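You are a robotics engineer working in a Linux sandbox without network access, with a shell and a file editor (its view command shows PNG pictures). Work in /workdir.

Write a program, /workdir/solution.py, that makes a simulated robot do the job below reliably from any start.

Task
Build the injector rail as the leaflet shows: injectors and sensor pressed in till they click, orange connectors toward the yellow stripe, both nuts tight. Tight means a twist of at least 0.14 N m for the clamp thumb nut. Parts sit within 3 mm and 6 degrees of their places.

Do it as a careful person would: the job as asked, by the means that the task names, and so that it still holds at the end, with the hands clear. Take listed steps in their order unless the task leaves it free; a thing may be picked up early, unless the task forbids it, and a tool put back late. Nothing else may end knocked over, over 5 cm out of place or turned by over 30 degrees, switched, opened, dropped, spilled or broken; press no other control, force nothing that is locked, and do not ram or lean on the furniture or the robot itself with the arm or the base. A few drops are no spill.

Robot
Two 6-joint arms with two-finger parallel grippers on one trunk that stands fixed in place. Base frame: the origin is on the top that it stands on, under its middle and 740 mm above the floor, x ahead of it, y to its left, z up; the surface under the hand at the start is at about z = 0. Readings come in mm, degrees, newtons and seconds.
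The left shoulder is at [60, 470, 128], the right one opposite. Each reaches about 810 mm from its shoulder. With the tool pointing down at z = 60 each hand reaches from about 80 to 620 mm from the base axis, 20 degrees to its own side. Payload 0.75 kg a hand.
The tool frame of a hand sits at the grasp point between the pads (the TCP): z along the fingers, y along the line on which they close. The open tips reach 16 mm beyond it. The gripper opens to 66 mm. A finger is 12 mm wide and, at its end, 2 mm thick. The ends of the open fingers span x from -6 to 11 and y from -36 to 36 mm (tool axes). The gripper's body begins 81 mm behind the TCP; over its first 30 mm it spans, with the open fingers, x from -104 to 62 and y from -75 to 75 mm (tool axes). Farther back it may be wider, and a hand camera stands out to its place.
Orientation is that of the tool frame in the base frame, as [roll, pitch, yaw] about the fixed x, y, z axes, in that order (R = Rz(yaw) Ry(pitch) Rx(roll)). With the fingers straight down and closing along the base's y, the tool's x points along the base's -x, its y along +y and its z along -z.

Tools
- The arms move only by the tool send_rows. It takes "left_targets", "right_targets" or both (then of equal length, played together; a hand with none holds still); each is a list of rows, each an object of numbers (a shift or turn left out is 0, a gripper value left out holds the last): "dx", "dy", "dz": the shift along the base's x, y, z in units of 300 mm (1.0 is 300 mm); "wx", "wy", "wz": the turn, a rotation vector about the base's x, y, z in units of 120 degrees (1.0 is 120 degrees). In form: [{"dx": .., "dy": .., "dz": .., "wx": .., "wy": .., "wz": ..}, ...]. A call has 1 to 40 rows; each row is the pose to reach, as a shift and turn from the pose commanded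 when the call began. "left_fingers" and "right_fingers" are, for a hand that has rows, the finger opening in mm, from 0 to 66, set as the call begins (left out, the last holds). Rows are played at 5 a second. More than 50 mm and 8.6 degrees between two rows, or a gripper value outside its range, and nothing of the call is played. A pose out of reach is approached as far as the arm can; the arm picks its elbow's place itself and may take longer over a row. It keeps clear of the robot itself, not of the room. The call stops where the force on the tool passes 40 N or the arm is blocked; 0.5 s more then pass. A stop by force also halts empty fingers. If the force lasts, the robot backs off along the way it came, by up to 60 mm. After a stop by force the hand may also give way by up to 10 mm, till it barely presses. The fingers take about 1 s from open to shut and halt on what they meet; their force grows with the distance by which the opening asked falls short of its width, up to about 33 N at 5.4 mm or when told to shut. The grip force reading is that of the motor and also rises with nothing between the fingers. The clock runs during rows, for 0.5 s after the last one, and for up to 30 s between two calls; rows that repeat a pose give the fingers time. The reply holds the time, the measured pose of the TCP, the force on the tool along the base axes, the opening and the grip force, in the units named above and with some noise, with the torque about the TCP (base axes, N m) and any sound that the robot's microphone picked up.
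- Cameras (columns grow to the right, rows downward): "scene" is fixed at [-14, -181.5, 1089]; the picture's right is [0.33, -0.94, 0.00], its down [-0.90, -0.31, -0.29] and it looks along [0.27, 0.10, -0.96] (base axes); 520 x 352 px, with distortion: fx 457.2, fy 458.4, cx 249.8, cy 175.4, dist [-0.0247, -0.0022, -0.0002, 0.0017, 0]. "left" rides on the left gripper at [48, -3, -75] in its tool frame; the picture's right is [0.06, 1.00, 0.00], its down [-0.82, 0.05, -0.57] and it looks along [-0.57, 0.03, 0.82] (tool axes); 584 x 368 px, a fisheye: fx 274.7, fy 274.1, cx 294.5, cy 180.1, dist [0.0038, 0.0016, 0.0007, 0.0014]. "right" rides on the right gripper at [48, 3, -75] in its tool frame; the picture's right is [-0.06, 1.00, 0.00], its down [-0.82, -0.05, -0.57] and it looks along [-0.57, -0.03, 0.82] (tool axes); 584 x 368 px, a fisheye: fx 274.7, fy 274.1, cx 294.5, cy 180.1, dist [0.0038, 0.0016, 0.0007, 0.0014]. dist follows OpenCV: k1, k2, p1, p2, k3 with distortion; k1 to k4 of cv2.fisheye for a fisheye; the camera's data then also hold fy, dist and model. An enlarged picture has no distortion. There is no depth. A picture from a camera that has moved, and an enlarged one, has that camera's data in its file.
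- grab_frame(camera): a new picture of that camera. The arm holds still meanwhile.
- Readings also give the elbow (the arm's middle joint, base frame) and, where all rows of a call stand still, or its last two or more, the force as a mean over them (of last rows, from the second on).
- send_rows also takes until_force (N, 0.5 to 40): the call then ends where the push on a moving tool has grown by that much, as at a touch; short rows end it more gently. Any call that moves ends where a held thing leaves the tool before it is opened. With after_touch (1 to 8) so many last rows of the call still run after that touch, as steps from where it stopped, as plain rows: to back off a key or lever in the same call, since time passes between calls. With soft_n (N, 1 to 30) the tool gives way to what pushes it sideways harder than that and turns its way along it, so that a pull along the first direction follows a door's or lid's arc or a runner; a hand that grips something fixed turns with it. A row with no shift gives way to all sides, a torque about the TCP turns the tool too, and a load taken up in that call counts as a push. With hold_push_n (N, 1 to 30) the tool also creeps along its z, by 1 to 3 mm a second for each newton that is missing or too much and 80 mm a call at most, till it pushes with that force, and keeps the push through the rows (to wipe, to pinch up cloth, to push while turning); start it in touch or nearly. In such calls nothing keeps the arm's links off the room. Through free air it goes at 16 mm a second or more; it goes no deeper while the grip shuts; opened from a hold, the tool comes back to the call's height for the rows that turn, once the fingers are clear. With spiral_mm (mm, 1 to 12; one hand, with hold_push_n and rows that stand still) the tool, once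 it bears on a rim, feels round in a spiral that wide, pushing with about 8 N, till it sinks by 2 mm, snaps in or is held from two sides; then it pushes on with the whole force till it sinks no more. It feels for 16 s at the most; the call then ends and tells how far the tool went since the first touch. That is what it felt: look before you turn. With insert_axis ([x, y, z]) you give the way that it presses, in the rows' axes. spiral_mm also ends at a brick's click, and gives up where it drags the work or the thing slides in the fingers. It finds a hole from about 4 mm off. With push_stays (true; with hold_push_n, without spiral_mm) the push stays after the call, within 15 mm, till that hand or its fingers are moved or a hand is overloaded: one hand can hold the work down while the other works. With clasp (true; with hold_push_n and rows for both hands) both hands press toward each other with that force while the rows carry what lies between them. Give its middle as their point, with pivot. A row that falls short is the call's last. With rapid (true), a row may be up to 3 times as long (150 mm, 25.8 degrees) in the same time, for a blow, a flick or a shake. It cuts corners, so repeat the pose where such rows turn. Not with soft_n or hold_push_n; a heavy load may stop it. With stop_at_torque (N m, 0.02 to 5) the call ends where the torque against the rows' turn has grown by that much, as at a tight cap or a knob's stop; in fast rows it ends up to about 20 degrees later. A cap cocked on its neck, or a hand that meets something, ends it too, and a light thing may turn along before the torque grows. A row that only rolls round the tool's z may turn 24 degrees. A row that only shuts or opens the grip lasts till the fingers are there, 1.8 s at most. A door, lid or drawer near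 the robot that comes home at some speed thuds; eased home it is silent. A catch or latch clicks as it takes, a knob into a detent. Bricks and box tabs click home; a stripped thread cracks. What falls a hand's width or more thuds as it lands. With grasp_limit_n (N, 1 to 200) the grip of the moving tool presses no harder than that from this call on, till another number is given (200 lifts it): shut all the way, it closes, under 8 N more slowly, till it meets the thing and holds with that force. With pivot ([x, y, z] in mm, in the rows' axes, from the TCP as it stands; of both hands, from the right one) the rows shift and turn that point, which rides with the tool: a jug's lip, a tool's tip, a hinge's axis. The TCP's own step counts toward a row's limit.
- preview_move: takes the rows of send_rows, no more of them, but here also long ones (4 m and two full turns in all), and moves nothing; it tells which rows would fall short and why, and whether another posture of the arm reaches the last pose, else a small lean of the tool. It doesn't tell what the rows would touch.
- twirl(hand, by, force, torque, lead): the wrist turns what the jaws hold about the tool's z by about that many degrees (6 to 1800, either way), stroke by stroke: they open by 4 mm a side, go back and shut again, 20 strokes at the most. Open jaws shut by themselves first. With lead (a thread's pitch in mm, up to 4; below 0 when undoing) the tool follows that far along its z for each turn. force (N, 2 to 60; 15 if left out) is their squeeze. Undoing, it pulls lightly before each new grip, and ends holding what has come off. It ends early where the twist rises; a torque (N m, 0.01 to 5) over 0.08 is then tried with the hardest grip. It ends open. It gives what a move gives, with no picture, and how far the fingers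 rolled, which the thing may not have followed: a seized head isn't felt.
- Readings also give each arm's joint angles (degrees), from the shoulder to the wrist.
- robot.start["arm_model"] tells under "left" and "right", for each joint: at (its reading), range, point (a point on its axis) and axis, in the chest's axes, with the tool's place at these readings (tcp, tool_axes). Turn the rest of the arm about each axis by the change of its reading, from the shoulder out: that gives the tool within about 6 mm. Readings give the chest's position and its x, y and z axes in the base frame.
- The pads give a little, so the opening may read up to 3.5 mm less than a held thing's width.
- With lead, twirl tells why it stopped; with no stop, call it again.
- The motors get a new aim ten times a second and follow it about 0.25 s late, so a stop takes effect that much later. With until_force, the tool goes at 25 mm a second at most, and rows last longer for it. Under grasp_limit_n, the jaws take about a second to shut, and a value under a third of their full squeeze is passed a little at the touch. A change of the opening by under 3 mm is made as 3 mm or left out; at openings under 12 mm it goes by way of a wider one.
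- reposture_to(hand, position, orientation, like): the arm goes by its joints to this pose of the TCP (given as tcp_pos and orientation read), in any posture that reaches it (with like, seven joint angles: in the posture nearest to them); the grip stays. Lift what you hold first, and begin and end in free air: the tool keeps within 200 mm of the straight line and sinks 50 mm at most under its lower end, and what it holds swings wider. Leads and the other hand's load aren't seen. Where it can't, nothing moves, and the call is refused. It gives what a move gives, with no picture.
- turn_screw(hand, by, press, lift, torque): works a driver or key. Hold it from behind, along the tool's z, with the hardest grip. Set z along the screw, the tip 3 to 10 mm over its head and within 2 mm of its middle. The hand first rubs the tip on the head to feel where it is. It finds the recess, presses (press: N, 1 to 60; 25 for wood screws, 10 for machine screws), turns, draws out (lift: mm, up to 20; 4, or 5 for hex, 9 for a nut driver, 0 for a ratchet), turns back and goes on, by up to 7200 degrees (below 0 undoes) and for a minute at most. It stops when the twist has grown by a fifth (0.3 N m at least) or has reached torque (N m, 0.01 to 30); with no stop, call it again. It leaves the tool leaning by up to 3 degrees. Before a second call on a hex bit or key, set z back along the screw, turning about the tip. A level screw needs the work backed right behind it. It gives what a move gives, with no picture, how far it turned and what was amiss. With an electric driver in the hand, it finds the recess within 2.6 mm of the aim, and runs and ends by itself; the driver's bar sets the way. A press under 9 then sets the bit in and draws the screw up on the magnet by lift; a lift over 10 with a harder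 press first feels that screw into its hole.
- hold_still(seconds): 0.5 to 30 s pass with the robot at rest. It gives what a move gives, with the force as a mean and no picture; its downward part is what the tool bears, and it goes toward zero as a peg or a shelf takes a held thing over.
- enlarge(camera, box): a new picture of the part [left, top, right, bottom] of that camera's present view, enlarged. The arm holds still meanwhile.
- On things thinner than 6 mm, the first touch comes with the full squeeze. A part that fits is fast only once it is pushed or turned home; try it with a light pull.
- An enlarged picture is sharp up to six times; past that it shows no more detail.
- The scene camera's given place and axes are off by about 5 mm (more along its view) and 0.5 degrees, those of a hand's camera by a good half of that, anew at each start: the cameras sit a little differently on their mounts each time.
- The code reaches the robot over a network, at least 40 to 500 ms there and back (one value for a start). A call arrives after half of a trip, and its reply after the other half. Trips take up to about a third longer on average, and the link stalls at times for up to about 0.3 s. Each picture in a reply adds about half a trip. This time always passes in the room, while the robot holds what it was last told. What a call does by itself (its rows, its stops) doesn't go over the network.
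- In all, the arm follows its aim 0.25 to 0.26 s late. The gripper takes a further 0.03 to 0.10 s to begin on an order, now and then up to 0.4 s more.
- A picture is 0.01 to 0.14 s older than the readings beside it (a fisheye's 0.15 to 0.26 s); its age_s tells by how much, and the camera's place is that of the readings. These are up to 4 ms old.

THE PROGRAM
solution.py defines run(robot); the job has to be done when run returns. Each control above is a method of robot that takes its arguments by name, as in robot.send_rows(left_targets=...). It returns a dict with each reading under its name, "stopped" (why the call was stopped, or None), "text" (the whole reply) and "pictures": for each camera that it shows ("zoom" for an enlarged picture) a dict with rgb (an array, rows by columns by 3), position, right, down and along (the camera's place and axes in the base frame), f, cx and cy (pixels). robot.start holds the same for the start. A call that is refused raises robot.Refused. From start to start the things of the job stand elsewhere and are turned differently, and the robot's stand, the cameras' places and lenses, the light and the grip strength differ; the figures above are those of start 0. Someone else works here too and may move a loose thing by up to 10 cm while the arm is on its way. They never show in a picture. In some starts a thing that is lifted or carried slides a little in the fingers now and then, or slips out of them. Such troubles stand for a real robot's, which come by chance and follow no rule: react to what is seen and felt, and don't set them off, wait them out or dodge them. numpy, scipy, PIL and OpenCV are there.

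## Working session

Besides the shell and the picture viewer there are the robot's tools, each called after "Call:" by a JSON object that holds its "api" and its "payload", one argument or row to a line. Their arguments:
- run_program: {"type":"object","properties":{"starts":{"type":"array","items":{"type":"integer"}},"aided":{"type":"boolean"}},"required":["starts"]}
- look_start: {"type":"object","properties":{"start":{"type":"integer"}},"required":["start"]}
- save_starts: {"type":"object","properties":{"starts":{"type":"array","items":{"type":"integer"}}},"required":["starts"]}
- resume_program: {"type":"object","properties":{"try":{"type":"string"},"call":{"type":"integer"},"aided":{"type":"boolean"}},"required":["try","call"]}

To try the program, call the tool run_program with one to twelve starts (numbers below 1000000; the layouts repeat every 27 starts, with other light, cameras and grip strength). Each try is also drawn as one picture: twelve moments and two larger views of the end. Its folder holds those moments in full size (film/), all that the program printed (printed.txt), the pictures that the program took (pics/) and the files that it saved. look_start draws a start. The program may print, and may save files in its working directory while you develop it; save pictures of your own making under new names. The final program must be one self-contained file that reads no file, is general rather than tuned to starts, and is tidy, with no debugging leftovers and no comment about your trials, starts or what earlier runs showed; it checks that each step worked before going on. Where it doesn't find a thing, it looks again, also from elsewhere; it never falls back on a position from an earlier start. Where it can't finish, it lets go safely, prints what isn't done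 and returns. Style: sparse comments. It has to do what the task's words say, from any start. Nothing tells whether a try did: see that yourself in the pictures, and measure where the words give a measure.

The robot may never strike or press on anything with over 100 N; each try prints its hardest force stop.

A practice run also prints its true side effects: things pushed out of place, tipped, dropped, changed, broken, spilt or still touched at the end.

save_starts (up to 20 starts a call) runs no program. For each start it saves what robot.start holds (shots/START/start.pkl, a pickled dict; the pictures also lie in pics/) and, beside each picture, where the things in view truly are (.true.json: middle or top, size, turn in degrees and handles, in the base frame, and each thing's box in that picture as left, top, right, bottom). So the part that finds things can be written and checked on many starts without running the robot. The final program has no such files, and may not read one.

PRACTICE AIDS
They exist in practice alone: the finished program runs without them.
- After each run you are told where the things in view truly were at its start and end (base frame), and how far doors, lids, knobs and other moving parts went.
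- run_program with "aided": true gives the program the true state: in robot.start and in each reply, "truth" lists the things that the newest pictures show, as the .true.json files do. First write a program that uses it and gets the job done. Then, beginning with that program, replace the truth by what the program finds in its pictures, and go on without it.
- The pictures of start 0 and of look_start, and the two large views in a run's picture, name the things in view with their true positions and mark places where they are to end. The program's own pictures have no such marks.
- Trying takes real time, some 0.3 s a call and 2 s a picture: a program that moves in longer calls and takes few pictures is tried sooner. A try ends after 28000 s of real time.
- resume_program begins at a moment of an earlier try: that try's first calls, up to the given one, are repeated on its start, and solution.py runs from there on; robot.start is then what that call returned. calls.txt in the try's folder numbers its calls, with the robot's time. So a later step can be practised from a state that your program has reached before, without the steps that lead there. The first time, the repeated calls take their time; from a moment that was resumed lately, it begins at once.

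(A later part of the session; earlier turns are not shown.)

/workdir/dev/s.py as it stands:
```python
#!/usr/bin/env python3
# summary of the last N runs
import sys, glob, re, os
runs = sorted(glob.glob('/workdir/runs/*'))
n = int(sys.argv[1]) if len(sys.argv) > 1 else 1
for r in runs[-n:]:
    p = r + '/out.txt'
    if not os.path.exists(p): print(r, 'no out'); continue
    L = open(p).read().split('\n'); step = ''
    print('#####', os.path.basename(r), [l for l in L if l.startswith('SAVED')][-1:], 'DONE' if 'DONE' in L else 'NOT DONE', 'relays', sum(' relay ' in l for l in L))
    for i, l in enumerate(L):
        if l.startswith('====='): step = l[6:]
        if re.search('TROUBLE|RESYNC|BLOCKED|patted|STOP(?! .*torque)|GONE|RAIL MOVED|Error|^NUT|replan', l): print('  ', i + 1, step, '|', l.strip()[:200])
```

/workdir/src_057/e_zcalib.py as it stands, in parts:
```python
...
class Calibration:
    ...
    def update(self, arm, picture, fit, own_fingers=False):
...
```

Call:
{"api": "run_program", "payload": {
  "starts": [0,1,2,3,8,10,13,15,17,19,20,22],
  "aided": true
}}

```text
start 0: the program ran to its end; ended at 982 s after 635 calls; force stops 0; side effects: none; picture: runs/063_start0/film.png
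truly, at the start (base frame, mm): injector rail body middle [257.0, -194.0, 45.0], turned 92.0 degrees; injector seal middle [207.0, 30.0, 6.0], turned -76.0 degrees; injector seal middle [339.0, -23.0, 6.0], turned -82.0 degrees; injector seal middle [405.0, 183.0, 6.0], turned 69.0 degrees; injector seal middle [408.0, 8.0, 6.0], turned 157.0 degrees; clamp bar middle [84.0, -213.0, 4.0], turned -101.0 degrees; gas injector middle [350.0, 335.0, 10.0], turned 118.0 degrees; gas injector middle [433.0, 104.0, 10.0], turned -169.0 degrees; gas injector middle [191.0, 107.0, 10.0], turned 22.0 degrees; gas injector middle [394.0, -219.0, 10.0], turned -1.0 degrees; clamp thumb nut middle [278.0, -454.0, 8.0], turned 25.0 degrees; clamp thumb nut middle [305.0, -559.0, 8.0], turned -45.0 degrees; pressure sensor middle [413.0, -363.0, 11.0], turned -56.0 degrees; injector block middle [315.0, 150.0, 16.0], turned -90.0 degrees; leaflet middle [595.0, -192.0, 133.0], turned -78.0 degrees; sensor block middle [360.0, -460.0, 10.0], turned -90.0 degrees
truly, at the end (base frame, mm): injector rail body middle [258.0, -193.0, 45.0], turned 92.0 degrees; injector seal middle [258.0, -226.0, 35.0], turned 111.0 degrees; injector seal middle [260.0, -266.0, 35.0], turned -96.0 degrees; injector seal middle [256.0, -146.0, 35.0], turned 48.0 degrees; injector seal middle [258.0, -186.0, 35.0], turned 15.0 degrees; clamp bar middle [84.0, -213.0, 4.0], turned -101.0 degrees; gas injector middle [350.0, 335.0, 10.0], turned 118.0 degrees; gas injector middle [433.0, 104.0, 10.0], turned -169.0 degrees; gas injector middle [267.0, -265.0, 53.0], turned 93.0 degrees; gas injector middle [394.0, -219.0, 10.0], turned -1.0 degrees; clamp thumb nut middle [278.0, -454.0, 8.0], turned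 25.0 degrees; clamp thumb nut middle [305.0, -559.0, 8.0], turned -45.0 degrees; pressure sensor middle [413.0, -363.0, 11.0], turned -56.0 degrees; sensor block middle [360.0, -460.0, 10.0], turned -90.0 degrees; injector block middle [315.0, 150.0, 16.0], turned -90.0 degrees

start 1: the program ran to its end; ended at 1110 s after 662 calls; force stops 0; side effects: none; picture: runs/063_start1/film.png
truly, at the start (base frame, mm): injector rail body middle [280.0, -42.0, 45.0], turned -90.0 degrees; injector seal middle [196.0, 108.0, 6.0], turned 35.0 degrees; injector seal middle [420.0, 139.0, 6.0], turned 160.0 degrees; injector seal middle [153.0, 8.0, 6.0], turned -69.0 degrees; injector seal middle [176.0, -195.0, 6.0], turned -110.0 degrees; clamp bar middle [452.0, -276.0, 4.0], turned -3.0 degrees; gas injector middle [348.0, 419.0, 10.0], turned 73.0 degrees; gas injector middle [377.0, -21.0, 10.0], turned -122.0 degrees; gas injector middle [236.0, 436.0, 10.0], turned 176.0 degrees; gas injector middle [132.0, 284.0, 10.0], turned 82.0 degrees; clamp thumb nut middle [173.0, -147.0, 8.0], turned 59.0 degrees; clamp thumb nut middle [395.0, -110.0, 8.0], turned -50.0 degrees; pressure sensor middle [273.0, -317.0, 11.0], turned -49.0 degrees; leaflet middle [582.0, -22.0, 133.0], turned -93.0 degrees; injector block middle [315.0, 250.0, 16.0], turned -90.0 degrees; sensor block middle [360.0, -360.0, 10.0], turned -90.0 degrees
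truly, at the end (base frame, mm): injector rail body middle [280.0, -42.0, 45.0], turned -90.0 degrees; injector seal middle [280.0, -49.0, 35.0], turned -178.0 degrees; injector seal middle [280.0, -90.0, 35.0], turned 119.0 degrees; injector seal middle [280.0, 31.0, 35.0], turned 35.0 degrees; injector seal middle [280.0, -9.0, 35.0], turned -19.0 degrees; clamp bar middle [452.0, -276.0, 4.0], turned -3.0 degrees; gas injector middle [348.0, 419.0, 10.0], turned 73.0 degrees; gas injector middle [377.0, -21.0, 10.0], turned -122.0 degrees; gas injector middle [273.0, 33.0, 53.0], turned -106.0 degrees; gas injector middle [140.0, 268.0, 10.0], turned 60.0 degrees; clamp thumb nut middle [173.0, -147.0, 8.0], turned 59.0 degrees; clamp thumb nut middle [395.0, -110.0, 8.0], turned -50.0 degrees; pressure sensor middle [273.0, -317.0, 11.0], turned -49.0 degrees; sensor block middle [360.0, -360.0, 10.0], turned -90.0 degrees; injector block middle [315.0, 250.0, 16.0], turned -90.0 degrees

start 2: the program ran to its end; ended at 1284 s after 649 calls; force stops 0; side effects: none; picture: runs/063_start2/film.png
truly, at the start (base frame, mm): injector rail body middle [227.0, -265.0, 45.0], turned -83.0 degrees; injector seal middle [225.0, -77.0, 6.0], turned 169.0 degrees; injector seal middle [200.0, 197.0, 6.0], turned -4.0 degrees; injector seal middle [136.0, 140.0, 6.0], turned -96.0 degrees; injector seal middle [320.0, -112.0, 6.0], turned -113.0 degrees; clamp bar middle [388.0, -289.0, 4.0], turned 81.0 degrees; gas injector middle [245.0, 321.0, 10.0], turned -1.0 degrees; gas injector middle [166.0, 74.0, 10.0], turned 118.0 degrees; gas injector middle [365.0, -12.0, 10.0], turned 159.0 degrees; gas injector middle [147.0, -43.0,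 10.0], turned -142.0 degrees; clamp thumb nut middle [132.0, -152.0, 8.0], turned 159.0 degrees; clamp thumb nut middle [292.0, -554.0, 8.0], turned -152.0 degrees; pressure sensor middle [325.0, -242.0, 11.0], turned 83.0 degrees; injector block middle [315.0, 150.0, 16.0], turned -90.0 degrees; leaflet middle [574.0, -42.0, 133.0], turned -87.0 degrees; sensor block middle [360.0, -460.0, 10.0], turned -90.0 degrees
truly, at the end (base frame, mm): injector rail body middle [224.0, -266.0, 45.0], turned -82.0 degrees; injector seal middle [220.0, -234.0, 37.0], turned 8.0 degrees; injector seal middle [230.0, -313.0, 35.0], turned -99.0 degrees; injector seal middle [225.0, -273.0, 35.0], turned 123.0 degrees; injector seal middle [215.0, -194.0, 35.0], turned 109.0 degrees; clamp bar middle [388.0, -289.0, 4.0], turned 81.0 degrees; gas injector middle [245.0, 321.0, 10.0], turned -1.0 degrees; gas injector middle [208.0, -194.0, 53.0], turned -89.0 degrees; gas injector middle [365.0, -12.0, 10.0], turned 159.0 degrees; gas injector middle [147.0, -43.0, 10.0], turned -142.0 degrees; clamp thumb nut middle [132.0, -152.0, 8.0], turned 159.0 degrees; clamp thumb nut middle [292.0, -554.0, 8.0], turned -152.0 degrees; pressure sensor middle [325.0, -242.0, 11.0], turned 83.0 degrees; sensor block middle [360.0, -460.0, 10.0], turned -90.0 degrees; injector block middle [315.0, 150.0, 16.0], turned -90.0 degrees

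start 3: the program ran to its end; ended at 1113 s after 607 calls; force stops 0; side effects: none; picture: runs/063_start3/film.png
truly, at the start (base frame, mm): injector rail body middle [280.0, 58.0, 45.0], turned -90.0 degrees; injector seal middle [427.0, 134.0, 6.0], turned -132.0 degrees; injector seal middle [164.0, 395.0, 6.0], turned 83.0 degrees; injector seal middle [181.0, 117.0, 6.0], turned 135.0 degrees; injector seal middle [358.0, 41.0, 6.0], turned 32.0 degrees; clamp bar middle [266.0, -278.0, 4.0], turned -98.0 degrees; gas injector middle [476.0, 321.0, 10.0], turned 62.0 degrees; gas injector middle [227.0, 280.0, 10.0], turned 1.0 degrees; gas injector middle [105.0, 148.0, 10.0], turned -106.0 degrees; gas injector middle [103.0, 24.0, 10.0], turned 30.0 degrees; clamp thumb nut middle [71.0, -224.0, 8.0], turned 18.0 degrees; clamp thumb nut middle [131.0, -255.0, 8.0], turned -159.0 degrees; pressure sensor middle [465.0, -236.0, 11.0], turned -101.0 degrees; leaflet middle [587.0, 27.0, 133.0], turned -98.0 degrees; sensor block middle [360.0, -260.0, 10.0], turned -90.0 degrees; injector block middle [315.0, 350.0, 16.0], turned -90.0 degrees
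truly, at the end (base frame, mm): injector rail body middle [279.0, 58.0, 45.0], turned -90.0 degrees; injector seal middle [278.0, 91.0, 35.0], turned 113.0 degrees; injector seal middle [279.0, 11.0, 35.0], turned -93.0 degrees; injector seal middle [280.0, 51.0, 35.0], turned -18.0 degrees; clamp bar middle [266.0, -278.0, 4.0], turned -98.0 degrees; gas injector middle [476.0, 321.0, 10.0], turned 62.0 degrees; gas injector middle [227.0, 280.0, 10.0], turned 1.0 degrees; gas injector middle [272.0, 130.0, 53.0], turned -88.0 degrees; gas injector middle [103.0, 24.0, 10.0], turned 30.0 degrees; clamp thumb nut middle [71.0, -224.0, 8.0], turned 18.0 degrees; clamp thumb nut middle [131.0, -255.0, 8.0], turned -159.0 degrees; pressure sensor middle [465.0, -236.0, 11.0], turned -101.0 degrees; injector block middle [315.0, 350.0, 16.0], turned -90.0 degrees; sensor block middle [360.0, -260.0, 10.0], turned -90.0 degrees

start 8: the program ran to its end; ended at 906 s after 612 calls; force stops 0; side effects: none; picture: runs/063_start8/film.png
truly, at the start (base frame, mm): injector rail body middle [226.0, 7.0, 45.0], turned 94.0 degrees; injector seal middle [337.0, 516.0, 6.0], turned 44.0 degrees; injector seal middle [368.0, 90.0, 6.0], turned 148.0 degrees; injector seal middle [128.0, -17.0, 6.0], turned 5.0 degrees; injector seal middle [48.0, 203.0, 6.0], turned 29.0 degrees; clamp bar middle [108.0, -266.0, 4.0], turned 8.0 degrees; gas injector middle [440.0, 190.0, 10.0], turned -178.0 degrees; gas injector middle [214.0, 447.0, 10.0], turned -159.0 degrees; gas injector middle [447.0, 427.0, 10.0], turned 82.0 degrees; gas injector middle [460.0, 505.0, 10.0], turned -24.0 degrees; clamp thumb nut middle [231.0, -210.0, 8.0], turned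 178.0 degrees; clamp thumb nut middle [334.0, 38.0, 8.0], turned 97.0 degrees; pressure sensor middle [350.0, -80.0, 11.0], turned -59.0 degrees; leaflet middle [558.0, -83.0, 133.0], turned -92.0 degrees; injector block middle [315.0, 350.0, 16.0], turned -90.0 degrees; sensor block middle [360.0, -260.0, 10.0], turned -90.0 degrees
truly, at the end (base frame, mm): injector rail body middle [226.0, 7.0, 45.0], turned 94.0 degrees; injector seal middle [228.0, -25.0, 35.0], turned 111.0 degrees; injector seal middle [223.0, 54.0, 35.0], turned 153.0 degrees; injector seal middle [231.0, -66.0, 35.0], turned -137.0 degrees; injector seal middle [225.0, 14.0, 35.0], turned 78.0 degrees; clamp bar middle [108.0, -266.0, 4.0], turned 8.0 degrees; gas injector middle [238.0, -65.0, 53.0], turned 95.0 degrees; gas injector middle [214.0, 447.0, 10.0], turned -159.0 degrees; gas injector middle [447.0, 427.0, 10.0], turned 82.0 degrees; gas injector middle [460.0, 505.0, 10.0], turned -24.0 degrees; clamp thumb nut middle [231.0, -210.0, 8.0], turned 178.0 degrees; clamp thumb nut middle [334.0, 38.0, 8.0], turned 97.0 degrees; pressure sensor middle [350.0, -80.0, 11.0], turned -59.0 degrees; injector block middle [315.0, 350.0, 16.0], turned -90.0 degrees; sensor block middle [360.0, -260.0, 10.0], turned -90.0 degrees

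start 10: the program ran to its end; ended at 1105 s after 661 calls; force stops 0; side effects: none; picture: runs/063_start10/film.png
truly, at the start (base frame, mm): injector rail body middle [268.0, -274.0, 45.0], turned -176.0 degrees; injector seal middle [187.0, 0.0, 6.0], turned -70.0 degrees; injector seal middle [83.0, 149.0, 6.0], turned 40.0 degrees; injector seal middle [237.0, -73.0, 6.0], turned 76.0 degrees; injector seal middle [422.0, 235.0, 6.0], turned 174.0 degrees; clamp bar middle [534.0, -449.0, 4.0], turned 110.0 degrees; gas injector middle [335.0, 58.0, 10.0], turned -84.0 degrees; gas injector middle [167.0, 274.0, 10.0], turned -155.0 degrees; gas injector middle [320.0, -61.0, 10.0], turned 167.0 degrees; gas injector middle [483.0, 374.0, 10.0], turned -21.0 degrees; clamp thumb nut middle [400.0, -487.0, 8.0], turned -167.0 degrees; clamp thumb nut middle [266.0, -445.0, 8.0], turned -53.0 degrees; pressure sensor middle [272.0, -180.0, 11.0], turned 11.0 degrees; sensor block middle [360.0, -410.0, 10.0], turned -90.0 degrees; injector block middle [315.0, 200.0, 16.0], turned -90.0 degrees; leaflet middle [578.0, -13.0, 133.0], turned -92.0 degrees
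truly, at the end (base frame, mm): injector rail body middle [267.0, -275.0, 45.0], turned -176.0 degrees; injector seal middle [299.0, -273.0, 35.0], turned 36.0 degrees; injector seal middle [259.0, -276.0, 35.0], turned 42.0 degrees; injector seal middle [339.0, -270.0, 35.0], turned -81.0 degrees; injector seal middle [219.0, -279.0, 35.0], turned 89.0 degrees; clamp bar middle [534.0, -449.0, 4.0], turned 110.0 degrees; gas injector middle [340.0, -263.0, 53.0], turned 169.0 degrees; gas injector middle [167.0, 274.0, 10.0], turned -155.0 degrees; gas injector middle [320.0, -61.0, 10.0], turned 167.0 degrees; gas injector middle [483.0, 374.0, 10.0], turned -21.0 degrees; clamp thumb nut middle [400.0, -487.0, 8.0], turned -167.0 degrees; clamp thumb nut middle [266.0, -445.0, 8.0], turned -53.0 degrees; pressure sensor middle [272.0, -180.0, 11.0], turned 11.0 degrees; sensor block middle [360.0, -410.0, 10.0], turned -90.0 degrees; injector block middle [315.0, 200.0, 16.0], turned -90.0 degrees

start 13: the program ran to its end; ended at 1185 s after 662 calls; force stops 0; side effects: none; picture: runs/063_start13/film.png
truly, at the start (base frame, mm): injector rail body middle [245.0, -86.0, 45.0], turned 179.0 degrees; injector seal middle [161.0, 269.0, 6.0], turned -63.0 degrees; injector seal middle [244.0, 312.0, 6.0], turned 157.0 degrees; injector seal middle [73.0, 37.0, 6.0], turned 2.0 degrees; injector seal middle [377.0, 11.0, 6.0], turned 147.0 degrees; clamp bar middle [229.0, -446.0, 4.0], turned 128.0 degrees; gas injector middle [255.0, 141.0, 10.0], turned -127.0 degrees; gas injector middle [42.0, 141.0, 10.0], turned 0.0 degrees; gas injector middle [184.0, 33.0, 10.0], turned -32.0 degrees; gas injector middle [274.0, 450.0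, 10.0], turned -100.0 degrees; clamp thumb nut middle [142.0, -211.0, 8.0], turned -89.0 degrees; clamp thumb nut middle [179.0, -284.0, 8.0], turned 6.0 degrees; pressure sensor middle [320.0, -210.0, 11.0], turned -11.0 degrees; injector block middle [315.0, 250.0, 16.0], turned -90.0 degrees; leaflet middle [550.0, 9.0, 133.0], turned -93.0 degrees; sensor block middle [360.0, -360.0, 10.0], turned -90.0 degrees
truly, at the end (base frame, mm): injector rail body middle [245.0, -87.0, 45.0], turned 179.0 degrees; injector seal middle [237.0, -86.0, 35.0], turned 102.0 degrees; injector seal middle [197.0, -86.0, 35.0], turned -71.0 degrees; injector seal middle [277.0, -87.0, 35.0], turned -64.0 degrees; injector seal middle [317.0, -87.0, 35.0], turned 66.0 degrees; clamp bar middle [229.0, -446.0, 4.0], turned 128.0 degrees; gas injector middle [317.0, -80.0, 53.0], turned -176.0 degrees; gas injector middle [42.0, 141.0, 10.0], turned 0.0 degrees; gas injector middle [184.0, 33.0, 10.0], turned -32.0 degrees; gas injector middle [274.0, 450.0, 10.0], turned -100.0 degrees; clamp thumb nut middle [142.0, -211.0, 8.0], turned -89.0 degrees; clamp thumb nut middle [179.0, -284.0, 8.0], turned 6.0 degrees; pressure sensor middle [320.0, -210.0, 11.0], turned -11.0 degrees; sensor block middle [360.0, -360.0, 10.0], turned -90.0 degrees; injector block middle [315.0, 250.0, 16.0], turned -90.0 degrees

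start 15: the program ran to its end; ended at 1229 s after 733 calls; force stops 0; side effects: none; picture: runs/063_start15/film.png
truly, at the start (base frame, mm): injector rail body middle [280.0, -42.0, 45.0], turned -90.0 degrees; injector seal middle [89.0, 207.0, 6.0], turned 158.0 degrees; injector seal middle [400.0, 319.0, 6.0], turned 29.0 degrees; injector seal middle [194.0, 39.0, 6.0], turned 57.0 degrees; injector seal middle [379.0, 84.0, 6.0], turned -118.0 degrees; clamp bar middle [236.0, -240.0, 4.0], turned -5.0 degrees; gas injector middle [221.0, 241.0, 10.0], turned 170.0 degrees; gas injector middle [375.0, -25.0, 10.0], turned -164.0 degrees; gas injector middle [476.0, 249.0, 10.0], turned -163.0 degrees; gas injector middle [177.0, -76.0, 10.0], turned -24.0 degrees; clamp thumb nut middle [466.0, -371.0, 8.0], turned 101.0 degrees; clamp thumb nut middle [174.0, -148.0, 8.0], turned -41.0 degrees; pressure sensor middle [87.0, -228.0, 11.0], turned 112.0 degrees; injector block middle [315.0, 250.0, 16.0], turned -90.0 degrees; leaflet middle [529.0, -125.0, 133.0], turned -88.0 degrees; sensor block middle [360.0, -360.0, 10.0], turned -90.0 degrees
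truly, at the end (base frame, mm): injector rail body middle [280.0, -41.0, 45.0], turned -90.0 degrees; injector seal middle [280.0, -87.0, 35.0], turned 116.0 degrees; injector seal middle [281.0, -48.0, 35.0], turned -68.0 degrees; injector seal middle [279.0, -9.0, 35.0], turned -165.0 degrees; injector seal middle [280.0, 32.0, 35.0], turned -116.0 degrees; clamp bar middle [236.0, -240.0, 4.0], turned -5.0 degrees; gas injector middle [273.0, 31.0, 53.0], turned -86.0 degrees; gas injector middle [375.0, -25.0, 10.0], turned -164.0 degrees; gas injector middle [479.0, 249.0, 10.0], turned -163.0 degrees; gas injector middle [177.0, -76.0, 10.0], turned -24.0 degrees; clamp thumb nut middle [466.0, -371.0, 8.0], turned 101.0 degrees; clamp thumb nut middle [174.0, -148.0, 8.0], turned -41.0 degrees; pressure sensor middle [87.0, -228.0, 11.0], turned 112.0 degrees; sensor block middle [360.0, -360.0, 10.0], turned -90.0 degrees; injector block middle [315.0, 250.0, 16.0], turned -90.0 degrees

start 17: the program ran to its end; ended at 999 s after 687 calls; force stops 0; side effects: none; picture: runs/063_start17/film.png
truly, at the start (base frame, mm): injector rail body middle [323.0, -135.0, 45.0], turned 95.0 degrees; injector seal middle [232.0, -60.0, 6.0], turned 13.0 degrees; injector seal middle [462.0, 108.0, 6.0], turned -84.0 degrees; injector seal middle [182.0, -162.0, 6.0], turned 153.0 degrees; injector seal middle [123.0, 89.0, 6.0], turned -176.0 degrees; clamp bar middle [245.0, -456.0, 4.0], turned -79.0 degrees; gas injector middle [107.0, -32.0, 10.0], turned 174.0 degrees; gas injector middle [484.0, 210.0, 10.0], turned -106.0 degrees; gas injector middle [180.0, 185.0, 10.0], turned -173.0 degrees; gas injector middle [190.0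, 306.0, 10.0], turned 43.0 degrees; clamp thumb nut middle [312.0, -557.0, 8.0], turned -133.0 degrees; clamp thumb nut middle [102.0, -200.0, 8.0], turned -176.0 degrees; pressure sensor middle [359.0, -364.0, 11.0], turned 146.0 degrees; injector block middle [315.0, 150.0, 16.0], turned -90.0 degrees; leaflet middle [550.0, -181.0, 133.0], turned -106.0 degrees; sensor block middle [360.0, -460.0, 10.0], turned -90.0 degrees
truly, at the end (base frame, mm): injector rail body middle [318.0, -136.0, 45.0], turned 93.0 degrees; injector seal middle [319.0, -168.0, 35.0], turned -91.0 degrees; injector seal middle [315.0, -88.0, 35.0], turned 29.0 degrees; injector seal middle [322.0, -208.0, 35.0], turned 151.0 degrees; injector seal middle [317.0, -128.0, 35.0], turned -146.0 degrees; clamp bar middle [245.0, -456.0, 4.0], turned -79.0 degrees; gas injector middle [107.0, -32.0, 10.0], turned 174.0 degrees; gas injector middle [329.0, -208.0, 53.0], turned 93.0 degrees; gas injector middle [180.0, 185.0, 10.0], turned -173.0 degrees; gas injector middle [190.0, 306.0, 10.0], turned 43.0 degrees; clamp thumb nut middle [312.0, -557.0, 8.0], turned -133.0 degrees; clamp thumb nut middle [102.0, -200.0, 8.0], turned -176.0 degrees; pressure sensor middle [359.0, -364.0, 11.0], turned 146.0 degrees; sensor block middle [360.0, -460.0, 10.0], turned -90.0 degrees; injector block middle [315.0, 150.0, 16.0], turned -90.0 degrees; leaflet middle [550.0, -181.0, 133.0], turned -106.0 degrees

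start 19: the program ran to its end; ended at 1195 s after 658 calls; force stops 0; side effects: none; picture: runs/063_start19/film.png
truly, at the start (base frame, mm): injector rail body middle [280.0, -92.0, 45.0], turned -90.0 degrees; injector seal middle [272.0, 352.0, 6.0], turned -174.0 degrees; injector seal middle [158.0, 81.0, 6.0], turned 87.0 degrees; injector seal middle [180.0, -77.0, 6.0], turned 25.0 degrees; injector seal middle [54.0, 69.0, 6.0], turned -89.0 degrees; clamp bar middle [405.0, -150.0, 4.0], turned -109.0 degrees; gas injector middle [400.0, 25.0, 10.0], turned -50.0 degrees; gas injector middle [478.0, 167.0, 10.0], turned 116.0 degrees; gas injector middle [43.0, 183.0, 10.0], turned 127.0 degrees; gas injector middle [132.0, -106.0, 10.0], turned -6.0 degrees; clamp thumb nut middle [236.0, -299.0, 8.0], turned -74.0 degrees; clamp thumb nut middle [284.0, -301.0, 8.0], turned 169.0 degrees; pressure sensor middle [462.0, -459.0, 11.0], turned 33.0 degrees; injector block middle [315.0, 200.0, 16.0], turned -90.0 degrees; leaflet middle [579.0, -120.0, 133.0], turned -91.0 degrees; sensor block middle [360.0, -410.0, 10.0], turned -90.0 degrees
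truly, at the end (base frame, mm): injector rail body middle [279.0, -94.0, 45.0], turned -90.0 degrees; injector seal middle [279.0, -141.0, 35.0], turned -48.0 degrees; injector seal middle [279.0, -61.0, 35.0], turned 6.0 degrees; injector seal middle [279.0, -21.0, 35.0], turned -27.0 degrees; injector seal middle [279.0, -102.0, 35.0], turned 29.0 degrees; clamp bar middle [405.0, -150.0, 4.0], turned -109.0 degrees; gas injector middle [400.0, 25.0, 10.0], turned -50.0 degrees; gas injector middle [478.0, 167.0, 10.0], turned 116.0 degrees; gas injector middle [272.0, -20.0, 53.0], turned -96.0 degrees; gas injector middle [132.0, -106.0, 10.0], turned -6.0 degrees; clamp thumb nut middle [236.0, -299.0, 8.0], turned -74.0 degrees; clamp thumb nut middle [284.0, -301.0, 8.0], turned 169.0 degrees; pressure sensor middle [462.0, -459.0, 11.0], turned 33.0 degrees; sensor block middle [360.0, -410.0, 10.0], turned -90.0 degrees; injector block middle [315.0, 200.0, 16.0], turned -90.0 degrees

start 20: the program ran to its end; ended at 957 s after 601 calls; force stops 0; side effects: none; picture: runs/063_start20/film.png
truly, at the start (base frame, mm): injector rail body middle [270.0, -56.0, 45.0], turned -90.0 degrees; injector seal middle [23.0, 102.0, 6.0], turned 67.0 degrees; injector seal middle [159.0, 109.0, 6.0], turned 124.0 degrees; injector seal middle [373.0, 114.0, 6.0], turned 154.0 degrees; injector seal middle [382.0, -9.0, 6.0], turned -37.0 degrees; clamp bar middle [262.0, -334.0, 4.0], turned -104.0 degrees; gas injector middle [434.0, 241.0, 10.0], turned 58.0 degrees; gas injector middle [169.0, 280.0, 10.0], turned 153.0 degrees; gas injector middle [417.0, -123.0, 10.0], turned 11.0 degrees; gas injector middle [357.0, -127.0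, 10.0], turned -66.0 degrees; clamp thumb nut middle [162.0, -95.0, 8.0], turned -133.0 degrees; clamp thumb nut middle [76.0, -234.0, 8.0], turned -168.0 degrees; pressure sensor middle [230.0, -459.0, 11.0], turned -173.0 degrees; sensor block middle [360.0, -360.0, 10.0], turned -90.0 degrees; leaflet middle [574.0, -102.0, 133.0], turned -94.0 degrees; injector block middle [315.0, 250.0, 16.0], turned -90.0 degrees
truly, at the end (base frame, mm): injector rail body middle [271.0, -56.0, 45.0], turned -90.0 degrees; injector seal middle [270.0, -63.0, 35.0], turned 69.0 degrees; injector seal middle [270.0, -104.0, 35.0], turned 104.0 degrees; injector seal middle [271.0, 16.0, 35.0], turned -126.0 degrees; injector seal middle [270.0, -24.0, 35.0], turned 109.0 degrees; clamp bar middle [262.0, -334.0, 4.0], turned -104.0 degrees; gas injector middle [434.0, 241.0, 10.0], turned 58.0 degrees; gas injector middle [169.0, 280.0, 10.0], turned 153.0 degrees; gas injector middle [264.0, 16.0, 53.0], turned -90.0 degrees; gas injector middle [357.0, -127.0, 10.0], turned -66.0 degrees; clamp thumb nut middle [162.0, -95.0, 8.0], turned -133.0 degrees; clamp thumb nut middle [76.0, -234.0, 8.0], turned -168.0 degrees; pressure sensor middle [230.0, -459.0, 11.0], turned -173.0 degrees; sensor block middle [360.0, -360.0, 10.0], turned -90.0 degrees; injector block middle [315.0, 250.0, 16.0], turned -90.0 degrees

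start 22: the program ran to its end; ended at 1428 s after 893 calls; force stops 0; side effects: none; picture: runs/063_start22/film.png
truly, at the start (base frame, mm): injector rail body middle [293.0, -193.0, 45.0], turned -99.0 degrees; injector seal middle [428.0, -26.0, 6.0], turned -56.0 degrees; injector seal middle [411.0, -75.0, 6.0], turned 72.0 degrees; injector seal middle [162.0, -65.0, 6.0], turned -74.0 degrees; injector seal middle [159.0, 306.0, 6.0], turned -165.0 degrees; clamp bar middle [396.0, -259.0, 4.0], turned -84.0 degrees; gas injector middle [133.0, 37.0, 10.0], turned -73.0 degrees; gas injector middle [397.0, 105.0, 10.0], turned 177.0 degrees; gas injector middle [194.0, 209.0, 10.0], turned 139.0 degrees; gas injector middle [95.0, -177.0, 10.0], turned 101.0 degrees; clamp thumb nut middle [150.0, -289.0, 8.0], turned 0.0 degrees; clamp thumb nut middle [307.0, -549.0, 8.0], turned 48.0 degrees; pressure sensor middle [472.0, -355.0, 11.0], turned -125.0 degrees; sensor block middle [360.0, -460.0, 10.0], turned -90.0 degrees; hose clip middle [660.0, 370.0, 6.0], turned -90.0 degrees; injector block middle [315.0, 150.0, 16.0], turned -90.0 degrees
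truly, at the end (base frame, mm): injector rail body middle [293.0, -193.0, 45.0], turned -99.0 degrees; injector seal middle [291.0, -200.0, 35.0], turned 14.0 degrees; injector seal middle [304.0, -121.0, 35.0], turned -81.0 degrees; injector seal middle [298.0, -161.0, 35.0], turned 149.0 degrees; injector seal middle [286.0, -241.0, 35.0], turned -166.0 degrees; clamp bar middle [396.0, -259.0, 4.0], turned -84.0 degrees; gas injector middle [133.0, 37.0, 10.0], turned -73.0 degrees; gas injector middle [397.0, 106.0, 10.0], turned 178.0 degrees; gas injector middle [297.0, -120.0, 53.0], turned -101.0 degrees; gas injector middle [88.0, -181.0, 10.0], turned 101.0 degrees; clamp thumb nut middle [150.0, -289.0, 8.0], turned 0.0 degrees; clamp thumb nut middle [307.0, -549.0, 8.0], turned 48.0 degrees; pressure sensor middle [472.0, -355.0, 11.0], turned -125.0 degrees; sensor block middle [360.0, -460.0, 10.0], turned -90.0 degrees; injector block middle [315.0, 150.0, 16.0], turned -90.0 degrees
```

```bash
cd /workdir; cat > dev/t29.py <<'E'
import glob, numpy as np, collections
cnt=collections.Counter(); big=collections.Counter(); n=collections.Counter()
for p in sorted(glob.glob('/workdir/runs/063_*/out.txt')):
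    last=None; k=0
    for l in open(p):
        if not l.startswith('SEE'): continue
        tag, th = eval(l[4:]); k+=1
        rail=[t for t in th if t[0]=='rail']; seals=[t for t in th if t[0]=='seal']
        if not rail: continue
        c=np.array(rail[0][1][:2]); a=np.radians(rail[0][2]); R=np.array([[np.cos(a),np.sin(a)],[-np.sin(a),np.cos(a)]])
        now={}
        for s in seals:
            q=R@(np.array(s[1][:2])-c)+(12.5,0); port=min((-60,-20,20,60),key=lambda x:abs(x-q[0]))
            now[port]=(round(q[0]-port),round(q[1]),s[1][2],(s[2]-rail[0][2])%360,s[3])
        if last:
            n[tag]+=1
            for port in (-20,20,60):
                if port in now and port in last:
                    dy=(now[port][3]-last[port][3]+180)%360-180
                    if abs(dy)>=4 or abs(now[port][2]-last[port][2])>=1 or abs(now[port][4]-last[port][4])>3:
                        cnt[tag]+=1; print(p.split('/')[-2][4:],k,tag,port,last[port],now[port],'mod30',last[port][3]%30)
        last=dict(last or {},**{}) ; last.update(now)
print(cnt); print(n)
E
python3 dev/t29.py; python3 dev/s.py 12 | cut -c1-210
```

```text
start13 84 pressed 60 (0, 1, 35.0, 101.0, 0) (1, 0, 35.0, 110.0, 0) mod30 11.0
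start15 118 push 20 (0, 0, 35.0, 9.0, 0) (0, 1, 35.0, 22.0, 0) mod30 9.0
start17 78 push 60 (0, 1, 35.0, 307.0, 0) (0, 0, 35.0, 295.0, 0) mod30 7.0
start17 104 pressed 20 (1, 0, 35.0, 97.0, 0) (1, 0, 35.0, 114.0, 0) mod30 7.0
start17 112 grip2 20 (1, 1, 35.0, 114.0, 0) (2, 0, 35.0, 121.0, 0) mod30 24.0
start19 95 ease 20 (0, 0, 35.0, 125.0, 0) (0, 0, 35.0, 119.0, 0) mod30 5.0
start2 78 push -20 (0, 1, 35.0, 231.0, 0) (0, 1, 37.0, 88.0, 128) mod30 21.0
start20 113 push 20 (0, 0, 35.0, 144.0, 0) (0, -1, 35.0, 160.0, 0) mod30 24.0
start22 84 pressed -20 (-1, 0, 35.0, 237.0, 0) (0, 0, 35.0, 248.0, 0) mod30 27.0
start22 93 push 20 (1, -1, 35.0, 100.0, 0) (0, -1, 35.0, 113.0, 0) mod30 10.0
start3 113 push 20 (0, 0, 35.0, 65.0, 0) (0, 1, 35.0, 72.0, 0) mod30 5.0
Counter({'push': 6, 'pressed': 3, 'grip2': 1, 'ease': 1})
Counter({'roll': 300, 'grip': 144, 'held': 144, 'open': 144, 'free': 144, 'grip2': 144, 'push': 144, 'pressed': 144, 'ease': 144, 'open2': 144, 'over': 12, 'right': 12})
##### 063_start0 ['SAVED step04 419.6 cpu 40'] DONE relays 1
   117 seal 4 | t190 patted [ 1.26 -0.16  1.07  0.08 -0.28  0.35] F [-1.   0.9 -0.1] open 12.7 0.1
##### 063_start1 ['SAVED step04 455.6 cpu 40'] DONE relays 1
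   163 seal 1 | GONE
   204 seal 1 | STOP stopped in row 4 (left hand): the held thing left the tool; the commanded pose is now the measured one [-0.6 -0.1  0.5] [-0.03, 0.0, 0.06]
   205 seal 1 | TROUBLE the left arm was stopped: stopped in row 4 (left hand): the held thing left the tool; the commanded pose is now the measured one
##### 063_start10 ['SAVED step04 492.6 cpu 46'] DONE relays 2
   101 seal 3 | GONE
   203 seal 1 | STOP stopped in row 8 (right hand): the held thing left the tool; the commanded pose is now the measured one [-0.1 -1.3  0. ] [-0.13, 0.01, 0.01]
   204 seal 1 | TROUBLE Stopped('the right arm was stopped: stopped in row 8 (right hand): the held thing left the tool; the commanded pose is now the measured one')
##### 063_start13 ['SAVED step04 499.5 cpu 46'] DONE relays 2
##### 063_start15 ['SAVED step04 476.0 cpu 50'] DONE relays 2
   174 seal 1 | GONE
   200 seal 1 | STOP stopped in row 2 (right hand): the held thing left the tool; the commanded pose is now the measured one [ 0.7  2.  -0.3] [-0.15, -0.08, -0.03]
   201 seal 1 | TROUBLE Stopped('the right arm was stopped: stopped in row 2 (right hand): the held thing left the tool; the commanded pose is now the measured one')
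   253 seal 1 | TROUBLE the injector went beside its port
##### 063_start17 ['SAVED step04 438.6 cpu 39'] DONE relays 1
   19  | RESYNC [-0.04 -1.22  3.1  -0.28 -1.63  0.68]
   21  | RESYNC [-0.38  2.35 -5.93  1.48  5.15  0.89]
##### 063_start19 ['SAVED step04 467.0 cpu 37'] DONE relays 1
   9  | RESYNC [ 0.1  -0.85  1.51 -0.09 -0.78  0.09]
   131 seal 2 | RESYNC [-0.19 -0.56  1.41 -0.37 -1.69  0.02]
##### 063_start2 ['SAVED step04 538.3 cpu 38'] DONE relays 1
   129 seal 3 | t302 patted [ 0.16 -0.29  0.32 -0.23  0.07  0.01] F [ 1.6  0.4 -0.7] open 13.0 0.1
   159 seal 2 | t401 patted [-0.28 -0.18 -0.35 -0.56  0.42  0.21] F [ 0.2  0.5 -1.6] open 13.4 0.0
##### 063_start20 ['SAVED step04 360.3 cpu 31'] DONE relays 0
   189 seal 1 | replan [-1.   -2.98 -1.46  0.57  0.75  0.05]
##### 063_start22 ['SAVED step04 447.5 cpu 39'] DONE relays 1
   139 seal 2 | STOP stopped in row 3 (right hand): the held thing left the tool; the commanded pose is now the measured one [-2.8 -1.6 -0.3] [-0.07, 0.15, -0.01]
   140 seal 2 | TROUBLE Stopped('the right arm was stopped: stopped in row 3 (right hand): the held thing left the tool; the commanded pose is now the measured one')
   141 seal 2 | RESYNC [-0.09 -0.6   1.59  0.04 -0.4  -0.11]
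   253 seal 1 | TROUBLE the injector went beside its port
   285 seal 1 | BLOCKED [1.81 1.6  1.61 1.39 2.76 1.01 2.05 1.36 3.49 2.31 2.45 3.41] [ 3.6 -5.8  1.2]
   299 seal 1 | TROUBLE the injector went beside its port
   338 seal 1 | TROUBLE the injector went beside its port
##### 063_start3 ['SAVED step04 440.5 cpu 30'] DONE relays 1
##### 063_start8 ['SAVED step04 372.7 cpu 30'] DONE relays 0
   107 seal 3 | BLOCKED [2.42 1.68 2.28 2.1  1.98 2.11 2.27 4.04 2.38] [ 1.2 -3.1  0.2]
```

```bash
cd /workdir; sed -n 222,256p runs/063_start15/out.txt | cut -c1-200; echo; sed -n 232,375p runs/063_start22/out.txt | grep -v "#.* rail\|touch" | cut -c1-190
```

```text
  #100 rail 0.82 154 [ 0.25 -0.16  0.22  0.03 -0.01 -0.05] green 0.5 lit green 0.6 yellow 1.0 lit 1.0 red 1.0
  t467 align [-0.2   0.52  0.48  0.16  0.2  -0.07] F [-0.9 -0.8 -1.6] open 14.4 3.9 
  t470 lower 2.8  F [ 0.   1.3 -1.1] open 14.4 4.5 
  t471 lower 0.4  F [-4.1 -7.1  3.5] open 14.4 4.7 
  t471 down [-0.45 -0.5  -4.08 -0.18  0.56  0.02] F [-4.1 -7.1  3.5] open 14.4 4.7 
  #101 rail 0.78 207 [-0.09 -0.14  0.19  0.01 -0.05 -0.03] green 0.4 lit green 0.5 yellow 1.0 lit 0.6 red 1.0
  #102 set seal 1.00 139 [ 0.22  0.65 -0.95  0.62 -0.92  0.  ] lit green 1.0 green 1.0
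SEAL [-0.7   0.28 -0.92  0.92  0.62  0.  ] ([280.0, -89.0, 35.0], 116.0, 0)
SAVED step04 476.0 cpu 50
  #103 whole rail 0.86 334 [ 0.34  0.37  0.22  0.17 -0.12  0.02] green 0.6 lit green 0.7 yellow 1.0 lit 1.0 red 1.0
plan injector direct left 0.0 [482.84 244.99   9.89] [ -7.81  23.49 112.82 -64.74  47.41 115.32] [ 0.2  -0.68 -0.71] -> [285.67  26.94  40.51] [-77.58  14.51 104.37  55.48  49.02  90.29] [ 0.65 -0.27 
  #104 injector 0.94 172 [ 2.04 -1.35  0.09 -0.05 -0.5   0.51] orange 1.0 brass 1.0 black 0.9
      touch 0.70 1.95 0.72 [-8.4  4.2 12.4]
  LEVEL left injector 1.8526002215406905 seen 0.1 [485.02 243.63   9.99]
     flat 0.75 propped 0.86 [ 0.49 -1.47 -0.38 -0.48  0.52  0.1 ]
  #105 injector 0.86 180 [ 0.32  0.27 -0.96  0.   -0.45 -0.1 ] orange 1.0 brass 1.0 black 0.7
  t507 at [-0.16 -0.66  0.23  0.17  0.24 -0.17] F [-2.6  0.7  0.1] open 26.2 0.0 
  t510 gripped [ 0.92 -0.91  0.75  0.17 -0.05 -0.09] F [-0.7  1.1  1.1] open 7.2 19.0 
     firm 0.50 slid 0.61 [ 0.07 -0.01  0.4  -0.    1.   -0.02]
  #106 hold 0.61 49 [ 0.07 -0.23 -0.33  0.95  0.3   0.04] orange 1.0 brass 0.6 black 0.5
  #107 rail 0.83 110 [ 0.05  0.23 -0.34  0.08 -0.02  0.37] green 0.3 lit green 1.0 yellow 1.0 lit 1.0 red 0.9
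     firm 0.68 slid 0.63 [-0.32  0.    0.4   0.    0.32 -0.01]
  #108 hold 0.68 48 [ 0.06 -0.03 -0.03 -0.01 -0.02  0.01] orange 1.0 brass 0.8 black 0.5
  #109 rail 0.74 115 [-0.35  0.63 -0.36  0.07  0.01  0.1 ] lit green 0.8 yellow 0.8 green 0.7 red 0.7
  t525 align [ 1.05  0.44  8.02  0.53  0.   -0.04] F [ 1.1  0.4 -1.4] open 7.6 19.8 
  #110 rail 0.81 132 [-0.14 -0.19 -0.32  0.05  0.04  0.15] lit green 0.9 yellow 1.0 green 0.7 red 0.7
  t531 align [ 0.17  0.07  0.07 -0.2   0.17 -0.85] F [ 0.4 -4.2 -0.2] open 7.6 20.0 
  t534 lower 1.4  F [-1.2  0.7  1.1] open 7.6 20.0 
  t536 lower 1.6  F [-1.8  0.7  5.1] open 7.6 20.1 
  t536 dipped [ 2.49  0.52 -4.36  0.22 -0.39 -1.04] F [-1.8  0.7  5.1] open 7.6 20.1 
  t538 down [ 7.9  -4.25 -7.16 -1.19 -1.86 -0.74] F [ 1.4 -3.2 12.4] open 8.0 21.4 
TROUBLE the injector went beside its port
      touch 0.70 -0.23 0.50 [-6.4  2.4  5.9]
      touch 1.05 -1.93 0.63 [-2.7  2.2  7.2]
      touch 1.40 -1.80 1.00 [-6.1  2.9 11.4]

  t513 lower 2.6  F [-3.1 -4.8  5. ] open 7.8 20.0 
  t513 dipped [ 0.18 -1.78 -3.39 -0.14 -0.02 -0.6 ] F [-3.1 -4.8  5. ] open 7.8 20.0 
     firm 0.60 slid 0.67 [-0.76  0.09  0.62  0.01 -0.37  0.03]
  #102 hold 0.60 75 [-0.31  0.26 -0.16  0.01  0.01 -0.01] brass 0.7 orange 0.4 black 0.7
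  t516 align [-1.1  -1.3   8.42 -0.53  0.43  0.06] F [1.4 5.3 0.3] open 7.8 20.3 
  t518 align [-0.21 -0.4  -0.14  0.    0.1   0.1 ] F [ 2.2  5.2 -0.1] open 7.8 20.4 
  t521 lower 2.7  F [-0.3  1.4  2.8] open 7.8 20.6 
  t523 lower 2.6  F [-2.2 -2.3  5.4] open 7.8 20.3 
  t523 dipped [-0.33 -0.41 -3.39 -0.51  0.06  0.15] F [-2.2 -2.3  5.4] open 7.8 20.3 
     firm 0.59 slid 0.73 [-1.67  0.12  1.41  0.01 -0.58 -0.  ]
  #105 hold 0.73 95 [-0.38  0.39 -2.12  0.5   0.29  0.  ] brass 0.7 orange 0.3 black 0.9
  t525 align [-1.35 -1.09  6.78 -0.12  0.82 -0.3 ] F [-0.6 -1.  -4. ] open 7.8 20.5 
  t530 align [-0.22 -0.18 -0.34 -0.12 -0.03 -0.14] F [ 2.   5.9 -0.5] open 7.8 20.3 
  t533 lower 1.2  F [0.3 0.6 1.6] open 7.8 20.0 
  t535 lower 0.7  F [-2.4 -3.4  3.5] open 7.8 20.1 
  t535 dipped [ 0.9  -2.31 -5.29 -0.72  0.07  0.09] F [-2.4 -3.4  3.5] open 7.8 20.1 
  t537 down [  6.47  -3.11 -11.4   -0.17  -1.02   0.14] F [ 1.2 -0.3 11. ] open 8.0 20.5 
TROUBLE the injector went beside its port
  t557 laid [-1.16 -2.34 -8.95 -1.16  1.12  0.29] F [-0.6 -1.  -2.4] open 7.8 20.5 
  #109 set injector 0.19 195 [ -7.39  -1.81  -0.07   0.38   0.42 179.87] brass 0.1 orange 0.3 black 0.2
  #110 set injector 0.23 190 [ 0.77  4.7   0.09 -0.23 -1.02 60.21] brass 0.1 orange 0.3 black 0.3
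  #111 set injector 0.27 198 [ -1.08  -5.87   0.05   0.22  -0.03 -57.5 ] brass 0.1 orange 0.2 black 0.4
  #112 set injector 0.20 219 [  -6.36    2.87    0.09   -0.38   -0.63 -178.26] brass 0.1 orange 0.3 black 0.2
     flat 0.70 propped 0.96 [-0.47  0.06 -6.08  1.03  0.07 -1.02]
  #114 injector 0.96 173 [ 0.6  -2.41  0.15  2.16  0.29 -1.68] brass 1.0 orange 1.0 black 0.9
FOUND injector [  88.05 -182.19    9.99] [0.98 0.18 0.  ]
plan injector direct left 0.3 [399.13 101.66   9.89] [-30.51  25.7  104.82 -51.91  44.76 104.11] [-0.04 -0.62 -0.78] -> [ 304.88 -124.16   40.5 ] [-56.46  38.17  69.03 -52.36  48.28 -99.28] 
  #115 injector 0.93 170 [ 0.19 -1.72 -0.13  0.35 -0.42  0.06] brass 1.0 orange 1.0 black 0.8
  LEVEL left injector 1.3766616647776928 seen -0.1 [399.35  99.94   9.64]
     flat 0.65 propped 0.89 [-0.02 -2.38 -0.72 -0.76  0.92  0.22]
  #116 injector 0.89 174 [-0.09 -0.21 -1.36 -0.37 -0.55  0.06] brass 1.0 orange 1.0 black 0.8
  t604 at [ 0.29  0.58  0.25 -0.01 -0.29  0.43] F [ 0. -1. -2.] open 26.4 0.0 
  t606 gripped [ 0.38  0.57  0.35 -0.02 -0.37  0.19] F [ 0.4  0.4 -1.1] open 7.7 18.4 
     firm 0.87 slid 0.58 [-0.36  0.05 -0.43 -0.    3.11 -0.01]
  #117 hold 0.87 49 [ 0.01 -0.1   0.24 -0.02  0.    0.  ] brass 0.7 black 1.0
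     firm 0.23 slid 0.55 [-2.    0.07  3.78  0.   12.03 -0.01]
  #119 hold 0.55 58 [ -0.53  -1.66  -3.9  -11.6    3.19   0.02] brass 0.4 orange 1.0 black 0.4
  t622 align [ -3.82 -14.63   6.49 -11.2    3.5    0.14] F [-1.7  2.4 -1.6] open 7.8 18.4 
  BLOCKED [1.81 1.6  1.61 1.39 2.76 1.01 2.05 1.36 3.49 2.31 2.45 3.41] [ 3.6 -5.8  1.2]
  t639 align [-0.74 -1.98  1.55 -1.17  0.98 -0.4 ] F [ 3.6 -5.8  1.2] open 7.8 18.7 
  t656 align [ 0.79  1.28 -0.38 -0.79  0.72 -0.95] F [-2.3  3.3 -2.6] open 7.8 18.9 
  t673 align [ 1.16 -0.6   0.35 -1.    0.75  0.02] F [ 3.4 -5.2  0.1] open 7.8 18.8 
  t690 align [ 0.17  0.71  0.   -0.95  1.19 -0.79] F [-2.9  4.  -2.5] open 7.8 18.6 
  t698 align [ 0.12 -0.6   0.54 -0.14  0.12 -0.62] F [ 4.2 -8.4  0.8] open 7.8 18.4 
  t701 lower -0.4  F [-1.3  2.2 -1. ] open 7.8 18.4 
  t701 dipped [ 0.37  0.67 -6.36  0.31  0.35 -0.57] F [-1.3  2.2 -1. ] open 7.8 18.4 
  t703 down [ -0.72  -4.63 -13.5   -1.14   0.05  -0.06] F [ 1.5 -3.9  2.6] open 7.8 19.0 
TROUBLE the injector went beside its port
  t727 laid [ -0.14   2.54 -13.17   1.45   1.13   0.77] F [ 2.4 -0.8 -0.1] open 7.8 18.4 
  #127 set injector 0.12 173 [  -7.96   -0.92    0.1     0.52   -0.73 -179.51] brass 0.0 orange 0.2 black 0.1
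  #128 set injector 0.21 206 [ 0.09  3.98  0.02  0.64  0.06 59.47] brass 0.1 orange 0.3 black 0.2
  #129 set injector 0.25 194 [ -2.81  -6.13  -0.05   0.68  -0.19 -54.94] brass 0.0 orange 0.2 black 0.5
  #130 set injector 0.23 231 [  -6.23    5.6    -0.1     0.82   -1.61 -177.34] brass 0.1 orange 0.2 black 0.3
     flat 0.82 propped 0.97 [ 0.11 -0.19 -5.03 -1.77 -0.22 -0.98]
  #132 injector 0.97 174 [ 0.16  2.38  0.32 -1.63  1.31  5.26] brass 0.9 orange 1.0 black 1.0
FOUND injector [399.52 102.39  10.41] [ 0.05  1.   -0.03]
plan injector direct right 0.3 [  88.05 -182.19    9.99] [  58.57   18.07  117.38   31.09   73.32 -146.82] [-0.6  -0.11 -0.79] -> [ 305.28 -125.09   40.5 ] [ 77.61  17.01 104.5  -52.26  73.8
  #133 injector 0.93 174 [-2.26 -0.92 -0.15 -1.2  -0.12 -0.21] brass 1.0 orange 1.0 black 0.9
  LEVEL right injector 1.6489294968439872 seen -0.0 [  85.79 -183.11    9.78]
     flat 0.60 propped 0.91 [-2.65 -0.39 -0.84  0.63  0.88  0.09]
  #134 injector 0.91 184 [ 0.14 -0.07 -1.43 -0.37  0.26  0.25] brass 1.0 orange 1.0 black 0.8
  t787 at [-0.17  0.07  0.02  0.18 -0.12 -0.03] F [ 0.2  0.2 -1.8] open 26.9 0.0 
  t789 gripped [-0.05  0.28  0.22  0.19 -0.22  0.07] F [-1.1  0.3  0.5] open 7.5 26.1 
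     firm 0.61 slid 0.72 [-0.33  0.02 -0.13  0.    0.57  0.01]
  #135 hold 0.72 49 [-0.18 -0.05  0.31  0.1  -0.56  0.01] brass 0.9 black 0.5
     firm 0.71 slid 0.79 [-0.91  0.07  1.48 -0.   -0.29 -0.01]
  #137 hold 0.71 49 [ 0.04 -0.07 -0.01 -0.01 -0.01  0.  ] brass 0.7 black 0.8
  t799 align [-0.48 -1.43  9.9  -0.38  0.22 -0.24] F [-0.3  0.1 -2. ] open 7.5 26.2 
  t801 align [-0.13 -0.14 -0.04 -0.11 -0.03  0.02] F [-0.4 -0.2 -2.3] open 7.5 26.3 
  t804 lower 2.2  F [0.9 0.2 0.1] open 7.5 26.2 
  t806 lower 1.4  F [-1.  -3.3  3.5] open 7.5 26.1 
  t806 dipped [ 1.4  -0.38 -4.63 -0.62 -0.44 -0.1 ] F [-1.  -3.3  3.5] open 7.5 26.1 
  t808 down [ 7.77  3.08 -6.06  0.24 -2.13  1.  ] F [-0.5  3.2 15.7] open 8.3 21.4 
TROUBLE the injector went beside its port
  t827 laid [ 0.03 -0.18 -2.38 -0.58  0.58 -0.08] F [-0.4  0.1 -1.6] open 7.7 19.2 
  #141 set injector 0.19 193 [  -7.42   -1.94   -0.1     0.04    0.23 -179.71] brass 0.1 orange 0.3 black 0.2
  #142 set injector 0.22 191 [ 0.61  4.89  0.08 -0.45 -0.94 60.26] brass 0.1 orange 0.2 black 0.3
  #143 set injector 0.23 194 [  0.3   -4.11   0.01   0.35  -0.15 -20.  ] brass 0.1 orange 0.1 black 0.4
  #144 set injector 0.19 221 [  -6.37    3.02    0.06   -0.27   -0.69 -178.12] brass 0.2 orange 0.3 black 0.2
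     flat 0.72 propped 0.98 [-0.44  0.03 -6.22  0.27 -0.01 -1.16]
  #146 injector 0.98 172 [ 0.61 -0.41  0.02  1.01  0.12 -2.49] brass 1.0 orange 1.0 black 1.0
FOUND injector [  89.25 -182.52    9.81] [0.98 0.18 0.  ]
plan injector direct left 2.8 [196.35 207.27   9.81] [-35.82   5.36 133.6  -38.22  52.79 126.62] [-0.33 -0.38 -0.86] -> [ 305.07 -124.15   40.5 ] [-55.16  37.74  74.79 -68.11  45.92 -84.34] 
     flat 0.80 propped 0.95 [-0.78 -0.97 -0.95 -0.71 -0.28  0.01]
  #147 injector 0.95 174 [-0.73 -1.54 -1.16  0.19  0.04 -0.12] brass 1.0 orange 1.0 black 0.9
  LEVEL left injector 0.6528085851230756 seen -1.1 [195.61 205.76   8.63]
     flat 0.81 propped 0.93 [-1.03 -1.21 -0.72  0.    0.7   0.04]
  #148 injector 0.93 177 [ 0.67  0.41 -1.3   0.1  -0.44  0.05] brass 1.0 orange 0.9 black 0.9
  t875 at [-0.86  0.52 -0.14  0.06 -0.2   0.14] F [-0.9  0.  -2. ] open 26.9 0.0 
  t877 gripped [-0.37  0.62 -0.13  0.2  -0.33  0.34] F [-0.4  0.  -0.2] open 7.7 27.1 
     firm 0.98 slid 1.00 [-0.53 -0.02  0.56 -0.   -0.3  -0.01]
  #149 hold 0.98 51 [-0.13 -0.12  0.12 -0.    0.    0.  ] brass 1.0 black 1.0
     firm 0.98 slid 0.98 [-0.5  -0.01  0.96 -0.   -0.26 -0.01]
  #151 hold 0.98 51 [-0.01 -0.11 -0.09 -0.02  0.01  0.  ] brass 1.0 black 1.0
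  t895 align [-2.37 -0.17  9.56  0.13  0.52 -0.29] F [ 2.7 -3.8  0. ] open 7.5 27.3 
  t901 align [ 0.26  0.18  0.38 -0.14  0.14 -0.52] F [-0.3  0.7 -0.2] open 7.7 27.1 
  t904 lower -0.9  F [-1.   0.  -1.6] open 7.7 26.8 
  t904 dipped [-1.    0.68 -6.86  0.16  0.61 -0.78] F [-1.   0.  -1.6] open 7.7 26.8 
  t907 down [ -0.3   -0.25 -25.04   0.14   0.31   0.09] F [ 2.9 -3.1 -1.8] open 7.7 26.9 
STOOD ([311.0, -124.0, 55.0], 65.0, 0)
```

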